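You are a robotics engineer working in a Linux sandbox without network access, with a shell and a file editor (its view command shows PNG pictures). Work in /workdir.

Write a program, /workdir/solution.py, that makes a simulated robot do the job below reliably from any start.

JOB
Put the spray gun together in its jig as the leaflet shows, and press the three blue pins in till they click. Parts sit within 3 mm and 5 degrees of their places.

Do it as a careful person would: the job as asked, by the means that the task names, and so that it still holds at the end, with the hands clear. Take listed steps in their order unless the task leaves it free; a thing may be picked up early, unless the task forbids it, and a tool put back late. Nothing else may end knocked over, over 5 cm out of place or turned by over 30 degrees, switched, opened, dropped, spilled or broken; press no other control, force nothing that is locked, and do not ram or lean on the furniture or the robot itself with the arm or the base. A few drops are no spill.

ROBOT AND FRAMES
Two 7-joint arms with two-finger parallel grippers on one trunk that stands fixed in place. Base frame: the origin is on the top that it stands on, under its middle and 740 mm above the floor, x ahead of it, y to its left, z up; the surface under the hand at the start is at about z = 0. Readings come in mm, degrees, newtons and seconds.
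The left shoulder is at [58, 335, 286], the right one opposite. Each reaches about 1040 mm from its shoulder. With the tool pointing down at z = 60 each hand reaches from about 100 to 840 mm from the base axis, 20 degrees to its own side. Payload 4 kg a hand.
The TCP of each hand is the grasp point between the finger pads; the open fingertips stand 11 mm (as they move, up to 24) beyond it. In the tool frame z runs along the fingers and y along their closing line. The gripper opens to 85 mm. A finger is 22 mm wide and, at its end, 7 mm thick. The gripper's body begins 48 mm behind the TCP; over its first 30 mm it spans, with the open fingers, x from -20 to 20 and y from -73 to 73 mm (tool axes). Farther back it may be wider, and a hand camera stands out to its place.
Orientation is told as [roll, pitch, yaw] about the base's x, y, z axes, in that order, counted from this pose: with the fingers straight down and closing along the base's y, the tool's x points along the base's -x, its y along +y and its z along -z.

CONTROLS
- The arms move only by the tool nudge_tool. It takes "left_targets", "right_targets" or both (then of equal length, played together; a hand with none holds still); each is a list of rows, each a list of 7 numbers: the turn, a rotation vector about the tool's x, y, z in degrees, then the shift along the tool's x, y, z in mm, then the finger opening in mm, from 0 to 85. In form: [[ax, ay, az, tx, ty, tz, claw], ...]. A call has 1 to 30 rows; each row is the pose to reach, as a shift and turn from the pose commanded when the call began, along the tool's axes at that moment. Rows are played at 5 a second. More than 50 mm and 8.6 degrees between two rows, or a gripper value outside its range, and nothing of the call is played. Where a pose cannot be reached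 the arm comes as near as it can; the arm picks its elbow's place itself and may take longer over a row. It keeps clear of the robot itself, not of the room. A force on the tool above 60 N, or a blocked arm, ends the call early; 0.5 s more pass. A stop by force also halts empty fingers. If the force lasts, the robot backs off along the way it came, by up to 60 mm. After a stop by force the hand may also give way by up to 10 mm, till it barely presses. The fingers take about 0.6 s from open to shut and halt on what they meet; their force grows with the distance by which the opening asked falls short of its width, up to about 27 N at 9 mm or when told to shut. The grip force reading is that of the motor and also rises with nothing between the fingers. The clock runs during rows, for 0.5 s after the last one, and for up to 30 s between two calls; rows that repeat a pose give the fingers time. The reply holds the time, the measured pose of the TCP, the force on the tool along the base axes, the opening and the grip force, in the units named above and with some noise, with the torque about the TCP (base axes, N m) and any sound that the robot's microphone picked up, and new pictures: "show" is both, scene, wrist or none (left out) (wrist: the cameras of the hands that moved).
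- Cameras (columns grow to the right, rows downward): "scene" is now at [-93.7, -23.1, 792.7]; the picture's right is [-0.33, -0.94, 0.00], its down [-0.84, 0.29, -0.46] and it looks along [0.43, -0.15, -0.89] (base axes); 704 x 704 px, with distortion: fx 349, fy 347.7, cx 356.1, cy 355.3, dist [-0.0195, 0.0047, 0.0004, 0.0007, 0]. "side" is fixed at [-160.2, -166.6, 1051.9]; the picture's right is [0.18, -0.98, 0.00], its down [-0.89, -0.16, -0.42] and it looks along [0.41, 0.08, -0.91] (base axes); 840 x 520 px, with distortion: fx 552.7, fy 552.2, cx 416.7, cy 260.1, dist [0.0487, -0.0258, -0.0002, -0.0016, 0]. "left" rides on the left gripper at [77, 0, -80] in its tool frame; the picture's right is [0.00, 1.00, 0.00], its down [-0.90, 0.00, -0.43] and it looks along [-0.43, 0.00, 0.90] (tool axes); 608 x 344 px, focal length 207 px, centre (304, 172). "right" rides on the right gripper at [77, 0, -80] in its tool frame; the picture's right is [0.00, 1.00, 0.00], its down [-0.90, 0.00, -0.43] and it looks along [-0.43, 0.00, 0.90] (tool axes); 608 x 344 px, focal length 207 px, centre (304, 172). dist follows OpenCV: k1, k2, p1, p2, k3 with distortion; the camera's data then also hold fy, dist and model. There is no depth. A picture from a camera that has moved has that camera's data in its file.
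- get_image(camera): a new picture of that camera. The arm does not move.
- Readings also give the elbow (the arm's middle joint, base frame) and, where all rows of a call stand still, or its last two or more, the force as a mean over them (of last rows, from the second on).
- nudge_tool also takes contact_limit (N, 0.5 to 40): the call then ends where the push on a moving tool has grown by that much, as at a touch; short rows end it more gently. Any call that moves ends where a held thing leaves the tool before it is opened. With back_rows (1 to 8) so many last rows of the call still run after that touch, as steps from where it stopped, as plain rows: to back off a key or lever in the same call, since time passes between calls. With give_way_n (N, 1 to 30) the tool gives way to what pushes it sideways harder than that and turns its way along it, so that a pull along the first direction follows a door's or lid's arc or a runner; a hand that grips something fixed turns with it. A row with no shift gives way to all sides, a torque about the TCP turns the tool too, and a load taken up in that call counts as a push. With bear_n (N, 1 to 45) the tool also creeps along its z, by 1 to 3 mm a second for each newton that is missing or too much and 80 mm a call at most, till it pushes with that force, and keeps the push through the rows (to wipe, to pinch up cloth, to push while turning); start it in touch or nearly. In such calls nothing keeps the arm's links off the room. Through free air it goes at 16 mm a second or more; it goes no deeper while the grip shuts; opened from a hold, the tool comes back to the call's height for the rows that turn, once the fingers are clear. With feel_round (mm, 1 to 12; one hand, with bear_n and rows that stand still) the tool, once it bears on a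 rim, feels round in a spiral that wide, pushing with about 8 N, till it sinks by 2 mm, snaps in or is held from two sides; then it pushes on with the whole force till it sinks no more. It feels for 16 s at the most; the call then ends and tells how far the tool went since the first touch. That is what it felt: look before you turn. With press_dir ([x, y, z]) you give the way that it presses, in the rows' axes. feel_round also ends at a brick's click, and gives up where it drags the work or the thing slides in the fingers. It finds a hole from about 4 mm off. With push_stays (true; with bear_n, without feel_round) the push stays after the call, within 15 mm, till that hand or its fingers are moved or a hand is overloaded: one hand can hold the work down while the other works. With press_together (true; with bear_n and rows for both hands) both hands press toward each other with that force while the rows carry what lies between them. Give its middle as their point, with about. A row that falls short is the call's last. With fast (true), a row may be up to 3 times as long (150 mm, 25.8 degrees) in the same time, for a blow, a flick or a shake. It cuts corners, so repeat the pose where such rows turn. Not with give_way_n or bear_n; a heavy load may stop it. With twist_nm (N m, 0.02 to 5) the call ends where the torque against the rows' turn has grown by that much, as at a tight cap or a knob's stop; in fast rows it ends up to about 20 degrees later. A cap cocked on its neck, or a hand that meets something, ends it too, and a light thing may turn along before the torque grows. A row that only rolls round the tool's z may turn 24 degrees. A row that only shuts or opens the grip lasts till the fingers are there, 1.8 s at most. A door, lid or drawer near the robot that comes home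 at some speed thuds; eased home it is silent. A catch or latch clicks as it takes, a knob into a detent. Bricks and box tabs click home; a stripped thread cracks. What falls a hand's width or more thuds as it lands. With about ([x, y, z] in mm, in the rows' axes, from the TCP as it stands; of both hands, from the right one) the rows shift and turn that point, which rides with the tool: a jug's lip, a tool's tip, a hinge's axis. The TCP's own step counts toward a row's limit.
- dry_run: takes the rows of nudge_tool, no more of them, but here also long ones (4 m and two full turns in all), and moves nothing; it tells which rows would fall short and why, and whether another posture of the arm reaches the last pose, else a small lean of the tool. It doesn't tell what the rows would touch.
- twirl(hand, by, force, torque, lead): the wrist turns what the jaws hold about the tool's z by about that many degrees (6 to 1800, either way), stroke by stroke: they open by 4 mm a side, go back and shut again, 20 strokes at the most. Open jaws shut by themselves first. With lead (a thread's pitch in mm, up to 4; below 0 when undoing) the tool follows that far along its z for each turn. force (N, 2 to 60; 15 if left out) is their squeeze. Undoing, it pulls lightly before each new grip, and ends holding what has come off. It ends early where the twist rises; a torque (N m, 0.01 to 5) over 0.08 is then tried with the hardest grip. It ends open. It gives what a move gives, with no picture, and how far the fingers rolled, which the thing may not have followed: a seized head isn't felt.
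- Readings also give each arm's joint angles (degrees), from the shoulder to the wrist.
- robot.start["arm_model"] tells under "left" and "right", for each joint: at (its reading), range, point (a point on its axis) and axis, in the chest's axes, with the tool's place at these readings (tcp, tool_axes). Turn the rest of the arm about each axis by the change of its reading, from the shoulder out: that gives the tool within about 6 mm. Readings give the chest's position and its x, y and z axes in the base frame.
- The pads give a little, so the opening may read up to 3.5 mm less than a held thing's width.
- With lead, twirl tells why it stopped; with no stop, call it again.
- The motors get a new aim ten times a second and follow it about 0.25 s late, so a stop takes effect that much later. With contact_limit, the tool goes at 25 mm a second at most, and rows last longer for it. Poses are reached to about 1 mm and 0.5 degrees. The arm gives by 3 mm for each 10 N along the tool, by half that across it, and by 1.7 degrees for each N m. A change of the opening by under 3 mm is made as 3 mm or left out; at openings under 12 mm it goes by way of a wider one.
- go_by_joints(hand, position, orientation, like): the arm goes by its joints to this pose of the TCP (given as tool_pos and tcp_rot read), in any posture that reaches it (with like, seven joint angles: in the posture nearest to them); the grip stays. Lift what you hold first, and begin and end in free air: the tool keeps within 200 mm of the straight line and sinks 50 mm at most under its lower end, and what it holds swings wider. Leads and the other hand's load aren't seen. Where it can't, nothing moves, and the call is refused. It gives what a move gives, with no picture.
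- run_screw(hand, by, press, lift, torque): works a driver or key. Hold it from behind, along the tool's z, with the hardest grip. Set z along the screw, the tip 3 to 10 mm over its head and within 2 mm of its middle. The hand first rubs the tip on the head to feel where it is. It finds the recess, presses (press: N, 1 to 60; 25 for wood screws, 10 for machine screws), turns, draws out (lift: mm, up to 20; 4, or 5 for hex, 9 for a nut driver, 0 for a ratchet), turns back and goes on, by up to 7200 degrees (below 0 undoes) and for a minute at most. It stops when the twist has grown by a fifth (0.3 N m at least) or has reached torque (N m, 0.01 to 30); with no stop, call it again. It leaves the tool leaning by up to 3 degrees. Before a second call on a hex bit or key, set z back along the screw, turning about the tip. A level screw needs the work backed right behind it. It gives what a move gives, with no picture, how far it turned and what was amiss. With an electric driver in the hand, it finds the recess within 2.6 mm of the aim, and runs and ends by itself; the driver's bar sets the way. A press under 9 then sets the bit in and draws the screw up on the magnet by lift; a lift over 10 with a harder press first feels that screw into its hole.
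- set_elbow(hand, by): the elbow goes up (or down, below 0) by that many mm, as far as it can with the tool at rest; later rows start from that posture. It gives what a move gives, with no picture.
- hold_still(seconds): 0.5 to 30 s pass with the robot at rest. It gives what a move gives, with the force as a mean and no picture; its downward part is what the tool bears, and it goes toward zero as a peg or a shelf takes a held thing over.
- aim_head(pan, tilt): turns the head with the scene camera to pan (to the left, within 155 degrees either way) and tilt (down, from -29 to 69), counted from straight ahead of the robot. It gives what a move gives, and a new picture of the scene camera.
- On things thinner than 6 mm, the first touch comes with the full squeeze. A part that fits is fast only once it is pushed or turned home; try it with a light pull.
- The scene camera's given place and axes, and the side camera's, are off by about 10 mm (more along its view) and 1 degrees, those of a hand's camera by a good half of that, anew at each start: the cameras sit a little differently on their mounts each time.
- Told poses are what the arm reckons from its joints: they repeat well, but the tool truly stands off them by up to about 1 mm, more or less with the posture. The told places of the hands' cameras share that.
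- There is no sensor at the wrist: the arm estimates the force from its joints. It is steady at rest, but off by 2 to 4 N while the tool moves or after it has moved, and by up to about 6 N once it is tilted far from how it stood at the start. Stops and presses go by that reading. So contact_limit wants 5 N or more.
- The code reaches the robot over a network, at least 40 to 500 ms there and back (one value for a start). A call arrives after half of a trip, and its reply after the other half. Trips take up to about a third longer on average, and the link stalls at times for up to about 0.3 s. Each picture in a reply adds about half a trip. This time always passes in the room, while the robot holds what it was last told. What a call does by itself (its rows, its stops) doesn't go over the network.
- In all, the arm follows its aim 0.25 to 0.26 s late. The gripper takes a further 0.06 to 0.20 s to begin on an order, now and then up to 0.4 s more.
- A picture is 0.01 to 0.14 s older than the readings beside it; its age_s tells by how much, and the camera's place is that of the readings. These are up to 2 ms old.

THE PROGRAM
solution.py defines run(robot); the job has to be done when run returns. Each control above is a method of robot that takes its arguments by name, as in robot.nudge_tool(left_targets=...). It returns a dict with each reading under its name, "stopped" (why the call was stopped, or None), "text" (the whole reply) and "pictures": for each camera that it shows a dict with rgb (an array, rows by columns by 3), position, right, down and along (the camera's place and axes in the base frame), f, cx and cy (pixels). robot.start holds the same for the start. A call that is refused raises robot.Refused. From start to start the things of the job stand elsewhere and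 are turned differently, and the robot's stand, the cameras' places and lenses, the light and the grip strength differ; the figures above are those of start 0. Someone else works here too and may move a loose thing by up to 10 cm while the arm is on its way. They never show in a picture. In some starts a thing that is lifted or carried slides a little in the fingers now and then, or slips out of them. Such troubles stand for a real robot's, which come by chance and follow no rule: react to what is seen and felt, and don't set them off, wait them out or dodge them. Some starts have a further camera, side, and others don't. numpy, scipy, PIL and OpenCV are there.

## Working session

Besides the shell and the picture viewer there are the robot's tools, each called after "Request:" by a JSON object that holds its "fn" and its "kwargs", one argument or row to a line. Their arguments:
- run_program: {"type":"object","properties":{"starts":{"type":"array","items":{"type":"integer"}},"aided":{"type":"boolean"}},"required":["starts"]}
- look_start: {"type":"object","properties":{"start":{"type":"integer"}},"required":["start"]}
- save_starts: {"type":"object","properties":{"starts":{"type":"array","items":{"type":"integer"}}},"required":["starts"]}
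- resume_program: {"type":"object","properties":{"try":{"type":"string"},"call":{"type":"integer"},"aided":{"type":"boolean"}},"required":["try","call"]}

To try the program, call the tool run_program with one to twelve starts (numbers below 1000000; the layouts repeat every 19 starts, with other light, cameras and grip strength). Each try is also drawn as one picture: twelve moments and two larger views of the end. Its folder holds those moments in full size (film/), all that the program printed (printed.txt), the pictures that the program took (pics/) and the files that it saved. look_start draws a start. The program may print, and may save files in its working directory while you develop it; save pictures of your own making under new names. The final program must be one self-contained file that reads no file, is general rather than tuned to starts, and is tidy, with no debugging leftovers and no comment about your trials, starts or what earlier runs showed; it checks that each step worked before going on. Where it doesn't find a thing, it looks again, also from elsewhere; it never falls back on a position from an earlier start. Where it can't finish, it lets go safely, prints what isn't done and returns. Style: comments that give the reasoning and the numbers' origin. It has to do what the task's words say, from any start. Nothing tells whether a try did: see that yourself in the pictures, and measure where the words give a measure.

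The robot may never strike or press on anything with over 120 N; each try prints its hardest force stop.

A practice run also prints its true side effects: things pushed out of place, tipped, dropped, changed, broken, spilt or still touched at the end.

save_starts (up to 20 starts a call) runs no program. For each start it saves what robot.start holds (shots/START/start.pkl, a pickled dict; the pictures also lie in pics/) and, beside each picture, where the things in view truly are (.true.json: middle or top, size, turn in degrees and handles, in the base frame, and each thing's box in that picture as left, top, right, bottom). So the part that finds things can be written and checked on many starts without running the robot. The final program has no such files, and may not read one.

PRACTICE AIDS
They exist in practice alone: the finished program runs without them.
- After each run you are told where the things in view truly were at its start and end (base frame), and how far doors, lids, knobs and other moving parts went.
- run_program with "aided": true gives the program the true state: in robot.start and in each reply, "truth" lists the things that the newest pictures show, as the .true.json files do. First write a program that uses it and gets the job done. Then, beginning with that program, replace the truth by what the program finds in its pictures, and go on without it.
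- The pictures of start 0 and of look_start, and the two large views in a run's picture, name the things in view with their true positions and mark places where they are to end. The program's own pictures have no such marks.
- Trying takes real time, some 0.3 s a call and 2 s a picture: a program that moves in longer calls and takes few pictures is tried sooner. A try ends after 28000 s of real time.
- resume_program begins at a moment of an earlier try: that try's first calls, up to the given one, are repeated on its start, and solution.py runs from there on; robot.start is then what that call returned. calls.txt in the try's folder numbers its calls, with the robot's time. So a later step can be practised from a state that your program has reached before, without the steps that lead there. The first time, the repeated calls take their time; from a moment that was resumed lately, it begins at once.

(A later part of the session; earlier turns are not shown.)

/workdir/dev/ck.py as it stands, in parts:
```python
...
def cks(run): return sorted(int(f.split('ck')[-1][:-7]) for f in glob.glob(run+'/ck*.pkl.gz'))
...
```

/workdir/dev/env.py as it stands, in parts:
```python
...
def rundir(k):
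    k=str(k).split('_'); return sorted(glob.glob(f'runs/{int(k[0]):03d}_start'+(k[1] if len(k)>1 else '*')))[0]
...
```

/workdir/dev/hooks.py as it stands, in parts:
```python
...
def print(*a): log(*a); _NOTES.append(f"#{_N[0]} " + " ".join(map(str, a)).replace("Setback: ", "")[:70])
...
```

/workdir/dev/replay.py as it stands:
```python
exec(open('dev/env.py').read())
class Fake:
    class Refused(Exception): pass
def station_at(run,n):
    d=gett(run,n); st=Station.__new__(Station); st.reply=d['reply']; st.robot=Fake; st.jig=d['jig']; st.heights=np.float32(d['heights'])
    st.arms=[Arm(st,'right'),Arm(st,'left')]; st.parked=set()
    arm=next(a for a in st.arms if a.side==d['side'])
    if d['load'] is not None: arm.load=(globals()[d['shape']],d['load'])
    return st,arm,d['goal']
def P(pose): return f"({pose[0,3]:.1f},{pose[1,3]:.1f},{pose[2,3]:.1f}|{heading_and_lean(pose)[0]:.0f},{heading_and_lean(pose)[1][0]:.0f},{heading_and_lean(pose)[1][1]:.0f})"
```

```bash
cd /workdir && cat src/f_arm.py; sed -n 284,308p src/j_job.py; cat dev/ck.py
```

```text
# ----------------------------------------------------------------------------
# Moving an arm.
# ----------------------------------------------------------------------------

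JUMP = 60  # degrees; no joint turns that far between two neighbouring poses of a smooth path


class Mishap(Exception):
    """A step didn't go as meant; it can be tried again."""

    weight = 1  # how many of a part's tries it uses up


class Missing(Mishap):
    """A search of the whole bench has come to nothing."""

    weight = 4


class Refusal(Mishap):
    """A move can't be made, or not to its end, though nothing was touched."""


def tool_pose(place, yaw, lean=0.0):
    """The tool pointing down, its camera toward yaw; lean tips the fingers toward that side."""
    return flat(*place[:2], yaw + 180, place[2]) @ frame(turn=(0, lean, 0)) @ DOWN


def heading_and_lean(pose):
    """The tool's turn, split into a turn about the upright and a tilt before it."""
    x, y, z, w = Rotation.from_matrix((pose @ DOWN)[:3, :3]).as_quat()
    heading = np.degrees(2 * np.arctan2(z, w))
    return heading, turn_of(flat(0, 0, -heading) @ pose @ DOWN)


class Arm:
    """One arm with its hand and camera."""

    def __init__(self, station, side):
        self.station, self.side = station, side
        self.chain = Chain(station.reply, side)
        self.aim, self.opening = self.pose, 85.0  # as last commanded
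        self.mount = None  # the camera's true place in its told one, once it is measured
        self.load = None  # (shape, pose in the tool frame) of what the hand holds

    def reading(self, name):
        return np.array(self.station.reply[f"{self.side}_{name}"], float)

    @property
    def pose(self):
        turn = Rotation.from_euler("xyz", self.reading("tcp_rot"), degrees=True)
        return frame(self.reading("tool_pos"), turn.as_rotvec(degrees=True)) @ DOWN

    @property
    def joints(self):
        return self.reading("joint angles")

    @property
    def gap(self):
        return float(self.reading("finger_gap"))

    @property
    def downward(self):
        """In the axes of the next call's rows."""
        return (-self.aim[2, :3]).tolist()

    def skin(self):
        """Points round the hand and its load, in the tool frame."""
        points = hand_points(5 * round(self.gap / 5))
        if self.load:
            shape, held = self.load
            points = np.vstack([points, carry(held, shape.corners[::3])])
        return points

    def strain(self, joints, room):
        """A cost for each posture: near a joint's end, a singular point or an obstacle.

        It sets in about 20 degrees or 25 mm before these.  A high elbow is preferred.
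        """
        if not len(joints):
            return np.zeros(0)
        slack = np.minimum(joints - self.chain.low, self.chain.high - joints)
        slack[:, 3] = np.minimum(slack[:, 3] + 3, joints[:, 3] - 18)  # a straight elbow is weak
        balls = self.chain.forward(joints)[1]
        headroom = room.headroom(balls[:, 3:])  # the first three balls are the shoulder's own
        sunk = (self.chain.shoulder[2] + self.chain.links[0] - balls[:, 8, 2]) / 200
        cost = ((np.maximum(22 - slack, 0) / 9) ** 2).sum(1) + sunk ** 2
        cost += (np.maximum(18 - np.abs(joints[:, [1, 5]]), 0) / 12).sum(1) ** 2
        cost += np.maximum(25 - headroom, 0) / 12
        return np.where((slack.min(1) > 5) & (headroom > 0), cost, np.inf)

    def cost(self, pose, room, points, above=0):
        """How bad the best way is to stand in this pose; points are the hand's skin.

        What is lower than the level above doesn't count as an obstacle.
        """
        rub = room.rub(np.maximum(carry(pose, points), (-np.inf, -np.inf, above)))
        if rub > 20:  # about a whole fingertip
            return np.inf
        return 2 * rub + self.strain(self.chain.postures(pose), room).min(initial=np.inf)

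    def paths(self, goal, room):
        """Rows of poses from here to the goal, the low and straight ones first.

        The others bend round the shoulder, or away from what stands behind the jig.  The
        tool turns the short way, or as the joints would take it, or the long way; or it
        does all of its turning at one end.
        """
        start, shoulder = self.pose, complex(*self.chain.shoulder[:2])
        (heading, lean), (last_heading, last_lean) = map(heading_and_lean, (start, goal))
        a, b = (complex(*pose[:2, 3]) - shoulder for pose in (start, goal))
        back = complex(*self.station.jig[:2, 1])
        ways = [lambda t: a + (b - a) * t, lambda t: a * (b / a) ** t,
                lambda t: a + (b - a) * t - 90 * np.sqrt(4 * t * (1 - t)) * back]

        def shares(angle):  # steps of 45 mm and 18 degrees are well under the hand's own size
            return np.linspace(0, 1, int(max(abs(b - a) / 45, angle / 18, 2)) + 2)

        def turning(turn):
            tilt = last_lean - lean
            return np.array([flat(0, 0, heading + t * turn) @ frame(turn=lean + t * tilt) @ DOWN
                             for t in shares(max(abs(turn), np.linalg.norm(tilt)))])

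        short = (last_heading - heading + 180) % 360 - 180
        turns = [turning(short), turning(short - np.copysign(360, short))]
        rows = list(itertools.product(turns, ways))
        for row in turns:
            first, last = np.repeat(row[[0, -1], None], len(row), 1)
            rows += [(np.vstack([row, last]), lambda t: ways[0](np.maximum(2 * t - 1, 0))),
                     (np.vstack([first, row]), lambda t: ways[0](np.minimum(2 * t, 1)))]
        ends = self.chain.postures(goal)
        if len(ends):
            change = ends - self.joints
            change = change[np.argmin(self.strain(ends, room) + abs(change).max(1) / 100)]
            swung = self.chain.forward(self.joints + np.outer(shares(abs(change).max()), change))[0]
            rows[3:3] = [(swung, ways[0]), (swung, None)]
        for rise, (row, way) in itertools.product((0, 50, 130, 240), rows):
            row, t = row.copy(), np.linspace(0, 1, len(row))
            if way:
                row[:, 0, 3], row[:, 1, 3] = (shoulder + way(t)).real, (shoulder + way(t)).imag
            row[:, 2, 3] = start[2, 3] + t * (goal[2, 3] - start[2, 3]) + rise
            steps = np.linspace(0, rise, 1 + round(rise / 48))
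            yield np.array([shifted(start, z * UP) for z in steps] + list(row[1:-1])
                           + [shifted(goal, z * UP) for z in steps[::-1]])

    def thread(self, poses, room):
        """The cheapest unbroken row of postures through the poses (Viterbi), and its cost."""
        layers, choices, total = [self.joints[None]], [], np.zeros(1)
        for k, pose in enumerate(poses[1:], 2):
            postures = self.chain.postures(pose)
            if not len(postures):
                return None, np.inf
            jump = np.abs(postures[:, None] - layers[-1]).max(2)
            step = total + (jump / 40) ** 2 + 60 * (jump > JUMP)
            weight = 2.0 if k == len(poses) else 0.15  # the hand works at the end
            total = step.min(1) + weight * self.strain(postures, room)
            layers.append(postures)
            choices.append(step.argmin(1))
        picks = [total.argmin()]
        for choice in choices[::-1]:
            picks.insert(0, choice[picks[0]])
        return [layer[k] for layer, k in zip(layers, picks)], total.min()

    def swing(self, start, first, last, room, rubs):
        """Whether the straight way between two postures is as free as one with these rubs.

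        start is the tool's pose in the first of them.
        """
        shares = np.linspace(0, 1, 4 + int(np.abs(last - first).max() / 5))[:, None]
        poses, balls = self.chain.forward(first + shares * (last - first))
        poses[:, :3, 3] += (1 - shares) * (start[:3, 3] - poses[0, :3, 3])
        places = poses[:, :3, 3]
        ends = places[[0, -1], 2]
        # go_by_joints would make a detour of its own for a wide or a deep swing, and a
        # load is kept low so that it can't fall far.
        stray = np.linalg.norm(places - places[0] - shares * (places[-1] - places[0]), axis=1)
        if (stray.max() > 130 or places[:, 2].min() < ends.min() - 25
                or (self.load and places[:, 2].max() > ends.max() + 25)
                or room.headroom(balls[1:, 3:]).min() < -15):
            return False
        skin = self.skin()
        own = np.array([room.rub(carry(pose, skin)) for pose in poses])
        return own.max() < rubs.max() + 0.1 and own.mean() < rubs.mean() + 0.03

    def hop(self, pose, posture):
        """One move by the joints; tells whether the robot took the order."""
        turn = Rotation.from_matrix((pose @ DOWN)[:3, :3])
        try:
            self.station.call("go_by_joints", hand=self.side, position=pose[:3, 3].tolist(),
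                              orientation=turn.as_euler("xyz", degrees=True).tolist(),
                              like=posture.tolist())
        except Refusal:
            return False
        self.arrive(pose)
        try:
            self.check(pose, 8)
        finally:
            if self.station.reply["stopped"]:  # it may have met what the map lacks: rise off that
                self.nudge((shifted(self.aim, 50 * UP), self.opening, 12))
        return True

    def route(self, goal, room):
        """The best of the paths: its poses, its postures, and how much the hand rubs in each."""
        skin, routes = self.skin(), []
        for order, poses in enumerate(self.paths(goal, room)):
            rubs = np.array([room.rub(carry(pose, skin)) for pose in poses])
            extra = rubs.max() - max(rubs[0], rubs[-1]) + rubs[1:-1].mean()
            postures, cost = self.thread(poses, room) if extra < 3 + rubs[0] else (None, np.inf)
            if cost == np.inf:
                continue
            # Where a joint has to unwind, the hand swings off the path.  Unless that swing
            # is known to be free, it is the last choice, and only high over the bench.
            for k, (a, b) in enumerate(itertools.pairwise(postures)):
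                pair = slice(k, k + 2)
                if np.abs(b - a).max() > JUMP and not self.swing(poses[k], a, b, room, rubs[pair]):
                    cost += 100 if poses[pair, 2, 3].min() > 230 else np.inf
            routes.append((cost + 40 * extra + 0.4 * order, poses, postures, rubs))
            if cost < 25 and extra < 0.05:
                break
        cost, *best = min(routes, key=lambda route: route[0], default=[np.inf])
        if cost == np.inf:
            raise Refusal("the arm finds no free way")
        return best

    def follow(self, room, poses, postures, rubs):
        """Go along a route, in as few joint moves as keep clear of the room."""
        here = 0
        while here < len(poses) - 1:
            for k in range(len(poses) - 1, here, -1):
                free = k == here + 1 or self.swing(self.pose, self.joints, postures[k], room,
                                                   rubs[here:k + 1])
                if free and self.hop(poses[k], postures[k]):
                    break
            else:
                self.glide(poses[k])
            here = k

    def travel(self, goal):
        """Go through free air to the goal; failing that, by way of an upright pose over it."""
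        room = self.station.room(self, passing=True)
        try:
            self.follow(room, *self.route(goal, room))
        except Refusal:
            with contextlib.suppress(Refusal):
                upright = flat(*goal[:2, 3], heading_and_lean(goal)[0], goal[2, 3] + 80) @ DOWN
                self.follow(room, *self.route(upright, room))
            self.follow(room, *self.route(goal, room))

    def check(self, goal, within):
        """Raise if the last move was stopped, or didn't end within so many mm of its goal."""
        if self.station.reply["stopped"]:
            raise Mishap(self.station.reply["stopped"].split(";")[0])
        if apart(self.pose, goal)[0] > within:
            raise Refusal("a move fell short")

    def nudge(self, *legs, **options):
        """Go along straight legs, each (goal, opening, mm a row); tells what stopped the move."""
        rows, last = [], self.aim
        for goal, opening, stride in legs:
            step, claw = inverse(last) @ goal, float(np.clip(opening, 0, 85))
            distance, angle = apart(last, goal)
            # A row may turn by 8.6 degrees at the most.
            for share in np.linspace(0, 1, int(max(distance / stride, angle / 6)) + 2)[1:]:
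                row = inverse(self.aim) @ last @ frame(share * step[:3, 3], share * turn_of(step))
                rows.append([*turn_of(row).tolist(), *row[:3, 3].tolist(), claw])
            last, self.opening = goal, opening
        rows.append(rows[-1])  # the arm follows its aim about one row late
        reply = self.station.call("nudge_tool", **{self.side + "_targets": rows}, **options)
        self.arrive(last)
        return reply["stopped"]

    def arrive(self, goal):
        """Rows count from the commanded pose: the goal, unless the arm ended elsewhere."""
        missed = self.station.reply["stopped"] or apart(self.pose, goal)[0] > 3
        self.aim = self.pose if missed else goal

    def glide(self, goal, opening=None, stride=25):
        """A short straight move that should meet nothing."""
        self.nudge((goal, self.opening if opening is None else opening, stride))
        self.check(goal, 4)

    def set_fingers(self, opening):
        self.nudge((self.aim, opening, 1))
    def see_load(self, part, view):
        """Measure how the part sits in the fingers.

        It can slide and turn only along the pads, and the valve can roll on its pipe.
        """
        arm = self.arm
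        tool, held, pinch = arm.pose, arm.load[1], (tip_beyond(arm.gap) - 4) * UP
        sigma = (0.4, 0.1, 0.5, 2, 1.2, 0.3) if part is VALVE_PART else (1, 0.1, 0.7, 0.3, 3, 0.5)
        pose, share = fit_part(part, [view], lambda x: tool @ about(pinch, x[:3], x[3:]) @ held,
                               sigma)
        if share > SURE:
            arm.load = part.shape, inverse(tool) @ pose

    def hand_over(self, part, taker):
        """Stand the toppled trigger up: it is rolled half way, and the other hand takes it on."""
        station, giver = self.station, self.arm
        rooms = {arm: station.room(arm, passing=True) for arm in station.arms}
        rooms[taker].balls = rooms[taker].balls[:len(KEEP_OFF)]  # the giver will be elsewhere
        # The grips have to be 65 mm apart, with the cameras outward.
        own = self.grip.pose[1, 3]
        ahead = 1 if own < -60 else -1
        grips = [grip for grip in part.ferry
                 if (grip.pose[1, 3] - own) * ahead > 65 and grip.pose[1, 0] * ahead > 0.9]
        back, held, ajar = frame(-60 * UP), giver.load[1], hand_points(30)

exec(open('dev/replay.py').read())
class _Loader(pickle.Unpickler):
    def persistent_load(self, k): return PARTS[k[1]] if k[0] == 'part' else [*PARTS[k[1]].grips, *PARTS[k[1]].ferry, *PARTS[k[1]].passing][k[2]] if k[0] == 'grip' else globals()[k[1]] if k[0] == 'name' else Fake
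def cks(run): return sorted(int(f.split('ck')[-1][:-7]) for f in glob.glob(run+'/ck*.pkl.gz'))
def getck(run,n): return _Loader(gzip.open(f'{run}/ck{n}.pkl.gz')).load()[0]
```

```bash
cd /workdir && cat dev/hooks.py; ls -d runs/* 2>/dev/null | tail -3; python3 - <<'E'
exec(open('dev/ck.py').read())
print(rundir('35_145'), cks(rundir('35_145')))
print(rundir('35_86'), cks(rundir('35_86')))
E
grep -n "drag\|Setback" $(python3 -c "
exec(open('dev/ck.py').read())
print(rundir('35_145'))")/printed.txt | head -30
```

```text
# ---- development hooks ----
import pickle, time as _time, gzip as _gz, os as _os, builtins as _bi, traceback as _tb
np.set_printoptions(suppress=True, linewidth=220, precision=2)
_N = [0]; _S = []; _TRUE = {}; _LOG = open('log.txt', 'w', buffering=1); _NOTES = []; _HELD = [None]
def log(*a): _bi.print(*a, file=_LOG)
def print(*a): log(*a); _NOTES.append(f"#{_N[0]} " + " ".join(map(str, a)).replace("Setback: ", "")[:70])
def P(pose): return f"({pose[0,3]:.1f},{pose[1,3]:.1f},{pose[2,3]:.1f}|{heading_and_lean(pose)[0]:.0f},{heading_and_lean(pose)[1][0]:.0f},{heading_and_lean(pose)[1][1]:.0f})"
def PP(pose): return f"({pose[0,3]:.1f},{pose[1,3]:.1f},{pose[2,3]:.1f}|{turn_of(pose).round(1)})"
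def _name(x): return next((k for k, v in globals().items() if v is x), '?')
_OURS = ('safety catch', 'trigger', 'trigger spring', 'gun valve', 'gun cover', 'gun shell', 'parts block')
def _truth(r):
    seen = {}
    for t in r.get('truth') or []:
        seen.setdefault(t['name'], []).append((*t['centre'], t['yaw'], t.get('tilt', 0)))
    for name, now in seen.items():
        old = _TRUE.setdefault(name, list(now))
        for t in now:
            if not any(np.abs(np.subtract(t, o)).max() < 1.5 for o in old):
                if name in _OURS or name == 'push pin' or any(np.abs(np.subtract(t, o))[:3].max() < 60 for o in old) and name == 'leaflet':
                    log('      TRUTH', name, [int(a) for a in t])
                if name in _OURS: old[:] = [t]
                else: old.append(t)
_call = Station.call
def _logged(self, control, **a):
    if not _S: _S.append(self); _truth(self.reply)
    try: r = _call(self, control, **a)
    except Mishap as e: log('   REFUSED', control, np.round(a.get('position', 0)), np.round(a.get('like', 0)), str(e)[:150]); raise
    _N[0] += 1
    side = a.get('hand') or next((k[:-8] for k in a if k.endswith('_targets')), None)
    if side:
        arm = next(x for x in self.arms if x.side == side)
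        extra = f" q{arm.joints.round().astype(int).tolist()}".replace(', ', ',') if 'like' in a else f" gap {arm.gap:.1f} F{arm.reading('force').round(0).astype(int).tolist()}"
        if 'like' in a and np.abs(arm.joints - a['like']).max() > 25: extra += f" UNLIKE{np.round(a['like']).astype(int).tolist()}".replace(', ', ',')
        if 'feel_round' in a: extra += ' FEEL'
        stop = (r['stopped'] or ''); stop = 'TOUCH' if 'as much as was asked' in stop else stop[:90]
        if arm.load and r.get('truth'):
            mid = carry(arm.pose @ arm.load[1], arm.load[0].middle)
            t = min(r['truth'], key=lambda t: np.linalg.norm(t['centre'] - mid)); d = (t['centre'] - mid) @ arm.pose[:3, :3]
            if np.linalg.norm(d) < 30: extra += f" off{d.round(1)}"
        log(f"  #{_N[0]} {r['time_s']:.0f}s {side[0]} {control[:2]} {P(arm.pose)}{extra}", stop, r['heard'] or '')
    _truth(r)
    return r
Station.call = _logged
_view = Station.view
def _viewed(self, arm=None):
    v = _view(self, arm); v.number = _N[0]
    name = arm.side if arm else 'scene'
    pickle.dump(dict(picture=self.reply['pictures'][name], pose=v.pose, gains=self.gains[name], hidden=v.hidden, tool=arm.pose if arm else None, gap=arm.gap if arm else None, load=arm.load[1] if arm and arm.load else None, jig=self.jig, plate=self.plate, mount=arm.mount if arm else None, truth=self.reply.get('truth'), fitted=[PARTS.index(p) for p in self.fitted]), open(f'v{_N[0]:03d}.pkl', 'wb'))
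    return v
Station.view = _viewed
_fit = fit; _K = [0]; _F = []
def fit(targets, sigma, *a, **k):
    x, n, s = _fit(targets, sigma, *a, **k)
    names = [_name(t[1]) for t in targets]
    log(f"    fit v{getattr(targets[0][0], 'number', 0)}", '+'.join(names[:2]), x[:12].round(1), *[f'{b:.2f}/{a}' for a, b in zip(n, s)])
    _F.append([(getattr(t[0], 'number', 0), nm, t[2](x)) for t, nm in zip(targets, names)]); pickle.dump(_F, open('fits.pkl', 'wb'))
    return x, n, s
_options = Job.options
def _opts(self, part, pose, above=0):
    r = _options(self, part, pose, above)
    log('    options', PP(pose), above, *[f"{w.arm.side[0]}{'F' if w.place is None else 'D'}{[*part.grips, *part.ferry, *part.passing].index(w.grip)}:{w.cost:.1f}" for w in r[:4]], f"rub {self.station.room(r[0].arm).rub(carry(r[0].grip.tool(r[0].pose), r[0].grip.points)):.1f}")
    return r
Job.options = _opts
_blob = fit_stub
def fit_stub(view, pose):
    p, s = _blob(view, pose); log(f"    blob v{view.number}", PP(p), 'moved', (p - pose)[:2, 3].round(1), round(float(s), 2))
    _F.append([(view.number, 'STUB', p)]); pickle.dump(_F, open('fits.pkl', 'wb'))
    return p, s
_ring = fit_ring
def fit_ring(view, pose):
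    p, s = _ring(view, pose); s > 0.3 and log(f"    blob v{view.number} ring", PP(p), 'moved', (p - pose)[:2, 3].round(1), round(float(s), 2))
    return p, s
_coil = fit_coil
def fit_coil(view, pose):
    p, s = _coil(view, pose); log(f"    blob v{view.number} coil", PP(p), 'moved', (p - pose)[:2, 3].round(1), round(float(s), 2))
    _F.append([(view.number, 'SPRING', p)]); pickle.dump(_F, open('fits.pkl', 'wb'))
    return p, s
_drag = Job.drag
def _dragged(self, part, pose):
    r = _drag(self, part, pose); print('DRAG' if r else 'NODRAG', part.name); log('    dragged from', PP(pose), 'to', PP(self.last[part])); return r
Job.drag = _dragged
_sits = Job.sits
def _sat(self, part, view):
    r = _sits(self, part, view); log('    sits', part.name, r); return r
Job.sits = _sat
_travel = Arm.travel
def _trav(self, goal):
    st = self.station
    def dump(name): pickle.dump(d, _gz.open(name, 'wb', 1))
    d = dict(side=self.side, goal=goal, jig=st.jig, reply={k: v for k, v in st.reply.items() if k not in ('pictures', 'text', 'truth')}, heights=np.float16(st.room(self) and st.heights), load=self.load and self.load[1], shape=self.load and _name(self.load[0])); n = _N[0]
    try: _travel(self, goal)
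    except Mishap as e: log('   TRAVEL FAILED', n, P(goal), e); dump(f'x{n:03d}.pkl.gz'); raise
    dump(f't{n:03d}.pkl.gz')
Arm.travel = _trav

class _Saver(pickle.Pickler):
    def persistent_id(self, x):
        if isinstance(x, Part): return ('part', PARTS.index(x))
        if isinstance(x, Grip): return next(('grip', i, [*p.grips, *p.ferry, *p.passing].index(x)) for i, p in enumerate(PARTS) if x in [*p.grips, *p.ferry, *p.passing])
        if isinstance(x, Shape) or (isinstance(x, type) and globals().get(x.__name__) is x):
            if _name(x) != '?': return ('name', _name(x))
        if _S and x is _S[0].robot: return ('robot', 0)
class _Loader(pickle.Unpickler):
    def persistent_load(self, k): return PARTS[k[1]] if k[0] == 'part' else [*PARTS[k[1]].grips, *PARTS[k[1]].ferry, *PARTS[k[1]].passing][k[2]] if k[0] == 'grip' else globals()[k[1]] if k[0] == 'name' else self.robot
def checkpoint(job, part):
    for v in job.station.overviews: v.__dict__.pop('colours', None)
    if _S:
        with _gz.open(f'ck{_N[0]}.pkl.gz', 'wb', 1) as f: _Saver(f).dump((job, _N[0]))
    log(f'===== {part.name} at call {_N[0]}')
def restore(robot, path):
    L = _Loader(_gz.open(path)); L.robot = robot; job, _N[0] = L.load(); _S.append(job.station)
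    return job
_step = Job.step
def _stepped(self, part):
    checkpoint(self, part)
    try: return _step(self, part)
    except Mishap: raise
    except Exception: log(_tb.format_exc()); raise
Job.step = _stepped
_run = run
def run(robot):
    try: _run(robot)
    finally:
        _bi.print(' | '.join(_NOTES)[-1200:], f"[{_S[0].reply['time_s']:.0f}s]")
_lower = Job.lower
def _lowered(self, part, pose, *a, **k):
    _lower(self, part, pose, *a, **k); r = (self.arm.pose @ self.arm.load[1] - pose)[2, 3]; log(f'    lower {part.name} short {r:.1f}'); return r
Job.lower = _lowered
runs/035_start85
runs/035_start86
runs/035_start87
runs/035_start145 [46, 70, 97, 112, 124, 153, 168, 201, 203, 247, 282]
runs/035_start86 [31, 45, 60, 73, 88, 109, 131, 144, 146, 148, 164, 166, 168, 170, 172, 174]
```

```bash
cd /workdir && grep -n "=====\|options\|DRAG\|dragged\|TRUTH" runs/035_start145/log.txt | sed -n '20,90p' | cut -c1-200
```

```text
113:      TRUTH trigger [502, -53, 56, 179, 0]
118:      TRUTH trigger [501, -54, 20, 180, 0]
126:===== spring at call 70
127:    options (803.5,-34.5,25.5|[  0.    0.  -16.5]) 120 lF76:20.0 lF81:20.1 rF76:23.3 rF81:23.3 rub 0.2
131:    options (796.4,-57.4,25.5|[  0.   0. 168.]) 0 lF77:20.7 lF80:20.7 rF77:23.2 rF80:23.2 rub 0.3
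137:      TRUTH trigger spring [797, -57, 52, 167, 0]
139:      TRUTH trigger spring [494, 156, 53, -155, 1]
141:      TRUTH trigger spring [460, 180, 54, -151, 0]
143:      TRUTH trigger spring [460, 180, 6, -151, 0]
147:    options (460.0,180.0,5.5|[  -0.   -0. -150.]) 120 lD0:2.2 lD1:2.2 rD1:5.6 rD0:5.7 rub 0.0
151:    options (460.3,180.1,5.5|[  -0.   -0. -147.]) 0 lD0:2.2 lD1:2.2 rD1:5.6 rD0:5.8 rub 0.0
156:      TRUTH trigger spring [460, 180, 6, -147, 4]
158:      TRUTH trigger spring [460, 180, 53, -147, 4]
160:      TRUTH trigger spring [521, -120, 52, -180, 4]
164:      TRUTH trigger spring [521, -119, 21, -180, 4]
167:      TRUTH trigger spring [521, -120, 20, -180, 0]
173:===== valve at call 97
174:    options (687.1,-164.4,9.5|[  -0.    -0.  -178.5]) 120 rD0:5.6 rF1:18.8 rF6:18.8 lF4:19.7 rub 65.2
180:    options (685.4,-160.4,9.5|[   0.     0.  -179.8]) 0 rD0:2.6 rF1:15.6 rF6:15.6 rF7:17.4 rub 0.0
189:      TRUTH gun valve [745, -77, 57, -180, 0]
191:      TRUTH gun valve [523, -49, 58, 180, 0]
196:      TRUTH trigger [501, -53, 20, -180, 0]
197:      TRUTH gun valve [523, -47, 21, 180, 1]
200:      TRUTH trigger [502, -53, 20, 180, 0]
206:===== cover at call 112
207:    options (214.2,60.8,0.0|[  -0.   -0. -156.]) 120 rD0:1.7 rD1:3.5 lD0:5.5 lD1:12.2 rub 102.5
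211:    options (209.8,58.8,0.1|[  -0.     0.  -157.4]) 0 rD0:0.9 rD2:2.1 rD1:4.0 lD0:4.7 rub 0.1
243:===== cover at call 124
249:    options (500.9,-64.3,0.0|[0. 0. 0.]) 120 rF3:17.9 rF8:17.9 rF13:18.7 rF18:18.7 rub 33.3
276:    options (216.4,61.8,0.0|[  -0.    -0.  -154.5]) 120 lD0:7.8 rD2:9.1 rD1:9.4 lD2:9.4 rub 96.7
281:    options (210.2,59.1,-0.1|[  -0.     0.  -157.3]) 0 lD0:4.6 lD2:6.0 rD2:11.7 rD0:12.6 rub 0.1
319:      TRUTH gun cover [209, 59, 55, -157, 0]
321:      TRUTH gun cover [502, -66, 55, 180, 0]
324:      TRUTH gun cover [502, -66, 30, 180, 0]
327:      TRUTH gun cover [502, -66, 56, 180, 0]
330:      TRUTH gun cover [460, 221, 55, -180, 0]
332:      TRUTH gun cover [460, 221, 7, -180, 0]
336:===== cover at call 153
337:    options (461.1,219.8,0.0|[  0.   0. 180.]) 120 lD1:11.6 lD2:12.4 lD0:13.0 rD2:15.1 rub 0.0
341:    options (460.6,219.8,0.1|[  -0.     0.  -179.9]) 0 lD1:11.6 lD2:12.4 lD0:12.9 rD2:15.1 rub 0.0
369:      TRUTH gun cover [460, 221, 55, -180, 0]
371:      TRUTH gun cover [501, -63, 54, 180, 0]
374:      TRUTH gun cover [502, -63, 28, -180, 0]
377:      TRUTH gun cover [502, -63, 27, 180, 0]
383:===== pin 1 at call 168
384:    options (722.1,136.9,5.8|[  0.    0.  133.5]) 120 lF2:16.3 lF3:16.3 lF5:16.8 lF8:16.8 rub 20.9
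388:    options (720.9,135.5,6.3|[ -3.9   1.8 130.3]) 0 lF2:16.0 lF3:16.0 lF12:16.9 lF48:16.9 rub 0.1
393:      TRUTH push pin [712, 146, 6, 44, 90]
395:      TRUTH push pin [712, 146, 54, 44, 90]
397:      TRUTH push pin [540, 181, 54, -104, 95]
399:      TRUTH push pin [540, 180, 7, -104, 95]
402:      TRUTH push pin [543, 181, 5, -6, 79]
404:      TRUTH push pin [544, 181, 5, -9, 79]
405:    options (533.3,168.4,5.8|[ 0.  0. 60.]) 120 lD0:3.9 lD1:4.7 rD0:6.2 rD1:7.0 rub 0.1
409:    options (538.2,169.0,6.5|[-2.9  4.6 64.3]) 0 lD0:3.0 lD1:4.5 rD0:5.2 rD1:6.7 rub 0.0
416:      TRUTH push pin [544, 181, 6, -12, 80]
418:      TRUTH push pin [544, 181, 54, -12, 80]
420:      TRUTH push pin [549, 141, 51, 42, 46]
422:      TRUTH push pin [560, 45, 53, 66, 23]
424:      TRUTH push pin [567, -16, 57, 76, 12]
426:      TRUTH push pin [575, -122, 60, 84, 1]
431:      TRUTH push pin [575, -123, 38, 84, 1]
432:      TRUTH gun shell [502, -64, 20, 180, 0]
443:      TRUTH push pin [576, -123, 26, 84, 2]
445:===== pin 2 at call 201
446:    options (628.5,-74.3,5.7|[  -0.    -0.  -133.5]) 120 lF2:17.0 lF3:17.0 rF3:17.8 rF2:17.9 rub 56.3
449:    options (627.2,-74.0,6.4|[   5.4    2.  -139.4]) 0 rD0:inf rD1:inf lD0:inf lD1:inf rub 38.4
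450:NODRAG pin 2
451:    dragged from (627.2,-74.0,6.4|[   5.4    2.  -139.4]) to (627.2,-74.0,6.4|[   5.4    2.  -139.4])
453:===== pin 2 at call 203
454:    options (627.2,-74.0,6.4|[   5.4    2.  -139.4]) 120 lF2:16.3 lF3:16.3 lF12:17.3 lF48:17.3 rub 49.1
```

```bash
cd /workdir && cat src/h_station.py; cat dev/env.py | head -60
```

```text
# ----------------------------------------------------------------------------
# The workplace: looking, and what is known of it.
# ----------------------------------------------------------------------------

JIG = Shape([box((-107, 107), (-103, 103), (0, TOP))])
HEAD_AIMS = [(0, 60), (-40, 55), (40, 55), (0, 35)]  # pan, tilt; a picture spans 90 degrees


class Station:
    """The robot, the last reply from it, and what its cameras have shown."""

    def __init__(self, robot):
        self.robot, self.reply = robot, robot.start
        self.gains = {name: colour_gains(robot.start["pictures"][name])
                      for name in ("scene", "left", "right")}
        self.arms = [Arm(self, "right"), Arm(self, "left")]
        self.bench = Bench()
        self.scene_mount = np.eye(4)
        self.plate = None  # the pose of the jig's plate, which is bolted down
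        self.jig = None  # that of the gun's frame on it, as the last picture showed it
        self.fitted = {}  # part: its pose in the jig's frame, for the parts that are in place
        self.slabs = {}  # shape: pose, of the wide low things that are known
        self.overviews = []  # pictures of much of the bench, the newest first
        self.heights = None
        self.parked = set()

    @property
    def case(self):
        """The shape in the jig: the shell, or the gun once its cover is on."""
        return GUN if COVER_PART in self.fitted else SHELL

    def call(self, control, **arguments):
        """Give an order.  A reply leaves out the readings that can't have changed."""
        try:
            self.reply = {**self.reply, "heard": None, **getattr(self.robot, control)(**arguments)}
        except self.robot.Refused as why:
            raise Refusal(f"{control} was refused: {why}") from None
        return self.reply

    def room(self, arm, passing=False):
        """The obstacles for this arm; the other one counts unless it is yet to be parked.

        A passing hand keeps above the whole jig, and above a loose part wherever that may lie.
        """
        if self.heights is None:
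            self.heights = self.bench.heights(self.jig, [*self.slabs.items(), (PLATE, self.jig)])
        heights = np.maximum(self.heights, LOOSE * passing)
        for shape, place in ([(shape, np.eye(4)) for shape in ([JIG] if passing else RELIEF)]
                             + [(part.shape, place) for part, place in self.fitted.items()]):
            top = np.float32(shape.top(place))
            heights = np.maximum(heights, top * PLAN.mask(shape, self.jig @ place))
        balls = [other.chain.column if other is arm or self.parked == {arm}
                 else other.chain.body(other.joints) for other in self.arms]
        return Room(heights, np.vstack([KEEP_OFF, *balls]))

    def jig_distance(self, spot):
        """How far outside the jig's plate the spot is."""
        return (np.abs(carry(inverse(self.jig), spot)[:2]) - PLATE.corners.max(0)[:2]).max()

    def take_in(self, view, **how):
        self.bench.take_in(view, **how)
        self.heights = None

    def note_slab(self, shape, pose):
        self.slabs[shape], self.heights = pose, None

    def view(self, arm=None):
        """A new picture from the arm's camera or else the head's, with the robot masked."""
        name = arm.side if arm else "scene"
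        picture = self.call("get_image", camera=name)["pictures"][name]
        # A hand camera's place is reckoned from the tool's, since it is the tool that is aimed.
        pose = (told_pose(picture) @ self.scene_mount if not arm
                else arm.pose @ LENS @ (np.eye(4) if arm.mount is None else arm.mount))
        view = View(picture, pose, self.gains[name])
        # Of its own arm, a hand's camera can see only the first 20 balls, up to the wrist.
        balls = [other.chain.body(other.joints)[:20 if other is arm else None]
                 for other in self.arms]
        view.hidden = view.mask(balls_shape(np.vstack([STAND, *balls]) + [0, 0, 0, 5]), np.eye(4))
        if arm:
            view.hidden |= view.mask(fingers(arm.gap), arm.pose, 2)
        return view

    def view_from(self, arm, pose):
        """A picture with the tool in this pose, and the fingers out of the way."""
        arm.travel(pose)
        if arm.opening < 85:
            arm.set_fingers(85)
        return self.view(arm)

    def overview(self, aim=None):
        """A picture from the head's camera, which is entered in the map and kept."""
        if aim:
            self.call("aim_head", pan=aim[0], tilt=aim[1])
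        view = self.view()
        self.take_in(view)
        self.overviews.insert(0, view)
        return view

    def survey(self):
        """Find the jig with the head's camera, and map the bench.

        In open view the shell scores over 0.5, and its pictures on the leaflet about 0.4.
        """
        for least in (0.48, 0.41):
            if any(self.search_jig(self.overview(aim), least) for aim in HEAD_AIMS):
                return
            for arm in self.arms:  # they may hide it: swing them 30 degrees out, over the leaflets
                high, shoulder = shifted(arm.pose, (340 - arm.pose[2, 3]) * UP), arm.chain.shoulder
                bearing = bearing_of(high[:3, 3] - shoulder)
                aside = about(shoulder, 0, (np.copysign(30, shoulder[1]) - bearing) * UP) @ high
                arm.nudge((high, 85, 40), (aside, 85, 40))
        raise Mishap("the jig isn't to be seen")

    def search_jig(self, view, least, wanted=lambda spot: True):
        """Look for the dark shell on its white plate; tells whether it scored well enough."""
        for score, pose in search(view, SHELL, np.eye(4), "white", wanted)[:1]:
            if score > least:
                x, _, _ = fit([(view, SHELL, lambda x: pose @ flat(*x), view.hidden)],
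                              (8, 8, 4), (14, 10, 7, 4, 2.5, 2))
                self.jig = pose @ flat(*x)
                return True
        return False

    def see_jig(self, view, hidden=0):
        """Correct the jig's pose by a close picture, so that the arm's own error drops out.

        That error, up to 1 mm, shifts the plate and the shell alike; the shell has another
        1 mm of play.  The plate is fitted first, so that the search for the shell's edges
        can be short: a shadow's edge may lie close by.
        """
        hidden = view.hidden | hidden
        for part, place in self.fitted.items():
            if part is not COVER_PART:
                hidden |= view.mask(part.shape, self.jig @ place, 4)
        plate, covered = self.plate, hidden | view.mask(self.case, self.plate, 2)
        targets = [(view, PLATE, lambda x: plate @ flat(*x[:4]), covered),
                   (view, self.case, lambda x: plate @ flat(*x[:4]) @ flat(*x[4:]), hidden)]
        sigma = (1.5, 1.5, 0.7, 0.7, 0.5, 0.5, 0.3, 0.5)  # x, y, yaw and z of each
        plate = plate @ flat(*fit(targets[:1], sigma[:4], (4, 2.5, 2))[0])
        x, counts, shares = fit(targets, sigma, (2.5, 2, 1.5))
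        if np.dot(counts, shares) > max(60, sum(counts) / 2):  # else too little of it shows
            self.jig = plate @ flat(*x[:4]) @ flat(*x[4:7])

    def park(self, arm):
        """Put the hand high up on its own side, as far out as the room allows."""
        room, outward = self.room(arm), np.sign(arm.chain.shoulder[1])
        options = []
        for bearing, turn in itertools.product(range(-20, 80, 10), (180, 90, -90)):
            spot = carry(flat(*arm.chain.shoulder[:2], outward * bearing), (330, 0, 340))
            pose = tool_pose(spot, outward * bearing + turn)
            options.append((arm.cost(pose, room, arm.skin()) - bearing / 25
                            + apart(pose, arm.pose)[1] / 200, pose))
        arm.travel(min(options, key=lambda option: option[0])[1])
        self.parked.add(arm)

    def use(self, arm):
        """Clear the other arm away, and see that this one's camera is measured."""
        for other in self.arms:
            if other is not arm and other not in self.parked:
                self.park(other)
                if arm.mount is None:
                    self.overview()  # of what that arm has hidden so far
        self.parked.discard(arm)
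        if arm.mount is None:
            self.calibrate(arm)
            self.overview()  # of what this one has hidden

    def lookout(self, arm, spot, distance, room, unlike=(), aside=0):
        """The (cost, pose) from which the arm best looks at the spot, unlike some earlier poses.

        The spot is to show aside mm to the right of the picture's middle.  With a lean of 25
        degrees the camera looks straight down.
        """
        options = []
        for yaw, lean, far in itertools.product(range(0, 360, 30), range(-20, 60, 15), (1, 1.35)):
            pose = tool_pose((0, 0, 0), yaw, lean)
            lens = pose @ LENS
            sight = spot - np.outer(np.linspace(70 / distance, far, 12),
                                    lens[:3, :3] @ (aside, 0, distance))
            pose = shifted(pose, sight[-1] - lens[:3, 3])
            alike = sum(max(100 - apart(pose, other)[1], 0) / 12 for other in unlike)
            cost = (abs(lean - 25) / 12 + 5 * (far - 1) + apart(pose, arm.pose)[1] / 120 + alike
                    + 2 * room.rub(sight))
            options.append((cost, pose))
        best = (np.inf, None)
        for cost, pose in sorted(options, key=lambda option: option[0]):
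            if cost > best[0]:
                break
            cost += arm.cost(pose, room, hand_points(85))
            if cost < best[0]:
                best = (cost, pose)
        return best

    def look(self, arm, spot, distance, **how):
        """A picture of the spot from about this distance."""
        _, pose = self.lookout(arm, spot, distance, self.room(arm, passing=True), **how)
        if pose is None:
            raise Mishap("the hand can't get to look there")
        return self.view_from(arm, pose)

    def calibrate(self, arm):
        """Measure how the hand's camera sits on its mount, from four looks at the jig.

        Only one mount makes the jig stand still while the hand turns, tilts and shifts over it.
        """
        told, poses, views = self.jig, [], []
        first = self.plate is None
        for distance, aside in ((260, 0), (200, 90), (190, -90), (200, 0)):
            views.append(self.look(arm, self.jig[:3, 3], distance, unlike=poses, aside=aside))
            poses.append(arm.pose)
            if first and len(views) == 1:  # the head's camera may have misplaced it by 30 mm
                self.search_jig(views[0], 0.2, lambda spot: self.jig_distance(spot) < 0)
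        jig = shifted(self.jig, -self.jig[2, 3] * UP)

        def place(k, shape):
            # The unknowns: the mount, the plate, the shell's play on the plate, and the
            # arm's own error in each posture.
            def moved(x):
                error = x[12 + 6 * k:18 + 6 * k]
                true = views[k].pose @ frame(x[:3], x[3:6]) @ frame(error[:3], error[3:])
                return (views[k].pose @ inverse(true) @ jig @ flat(*x[6:9])
                        @ flat(*(shape is not PLATE) * x[9:12]))
            return moved

        # The camera is told to about 6 mm and 0.7 degrees, and the tool to within 1 mm.
        sigma = [6] * 3 + [0.7] * 3 + [8, 8, 1.5] + [1, 1, 0.5] + ([0.4] * 3 + [0.08] * 3) * 4
        x, counts, shares = fit([(view, shape, place(k, shape), view.hidden)
                                 for k, view in enumerate(views) for shape in (self.case, PLATE)],
                                sigma, (16, 12, 9, 6, 4, 2.5, 2, 2))
        if np.average(shares, weights=counts) < 0.5:
            raise Mishap("the camera can't be measured against the jig")
        arm.mount, self.plate = frame(x[:3], x[3:6]), jig @ flat(*x[6:9])
        self.jig = self.plate @ flat(*x[9:12])
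        if first:
            # The head's camera is off by as much as it misplaced the jig.
            seen_from = self.overviews[0].pose
            self.scene_mount = inverse(seen_from) @ shifted(seen_from, (self.jig - told)[:3, 3])
            self.bench = Bench()
            for view in self.overviews:
                view.pose = view.pose @ self.scene_mount
                self.take_in(view)
        for view in views:
            view.pose = view.pose @ arm.mount
            self.take_in(view, radius=1.3 * view.eye[2])
        self.overviews += views
import os,sys,glob,json,time; sys.path.insert(0,'dev')
from vw import *
for _f in sorted(glob.glob('src/*.py')): exec(compile(open(_f).read(),_f,'exec'))
np.set_printoptions(suppress=True,linewidth=220,precision=2)
_b=load('tmp/bundle.pkl'); M0=frame(_b['mean'][:3],_b['mean'][3:])
D3='runs/003_start0/';D5='runs/005_start0/'
def draw(view,items,s=4,pad=12,g=.6,whole=False):
    pts=[view.project(carry(p,outline(view,sh,p,1.5)[0])) for sh,p in items]; A=np.vstack(pts)
    if not len(A): return np.zeros((10,10,3),np.uint8)
    lo=np.maximum(A.min(0)-pad,0).astype(int); hi=np.minimum(A.max(0)+pad,view.size).astype(int)
    if whole: lo,hi=np.array([0,0]),view.size
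    im=gam(cv2.resize(np.uint8(np.clip(view.rgb[lo[1]:hi[1],lo[0]:hi[0],::-1],0,255)),None,fx=s,fy=s,interpolation=cv2.INTER_CUBIC),g)
    for P,c in zip(pts,[(255,0,255),(0,255,255),(255,255,0),(0,255,0),(0,0,255)]*3):
        for u in (P-lo+.5)*s-.5: cv2.circle(im,(int(round(u[0])),int(round(u[1]))),1 if s>3.5 else 0,c,-1)
    return im
def true_pose(t):
    n=t['name']; c=t['centre']; P=flat(c[0],c[1],t['yaw'])
    off={'safety catch':(7.4,-12.7,0,0),'trigger':(1.2,52,0,0),'gun valve':(60.4,84.7,0,9.5),'push pin':(-13.4,0,0,6),'trigger spring':(0,0,0,25.5)}.get(n,(0,0,0,0))
    return P@flat(*off)
NAMES={'safety catch':CATCH,'trigger':TRIGGER,'gun valve':VALVE,'push pin':PIN,'gun cover':COVER,'gun shell':SHELL,'parts block':BLOCK}
def getview(run,n):
    d=load(f'{run}/v{n:03d}.pkl'); v=View(d['picture'],d['pose'],d['gains']); v.number=n; v.hidden=d['hidden']; v.d=d; return v
def rundir(k):
    k=str(k).split('_'); return sorted(glob.glob(f'runs/{int(k[0]):03d}_start'+(k[1] if len(k)>1 else '*')))[0]
import gzip,pickle,collections
def gett(run,n): return pickle.load(gzip.open(f'{run}/t{n:03d}.pkl.gz'))
def mapim(h,s=1):
    im=cv2.applyColorMap(np.uint8(np.clip(np.sqrt(np.float32(h)/300)*255,0,255)),cv2.COLORMAP_TURBO); im[h==0]=(40,40,40)
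    im=np.ascontiguousarray(im[::-1,::-1])
    for x in range(0,1000,200):
        for y in range(-800,801,200):
            r,c=cells(np.array([x,y,0.])); cv2.drawMarker(im,(int(859-c),int(659-r)),(255,255,255),cv2.MARKER_CROSS,5 if x or y else 15)
    return im[100:620]
```

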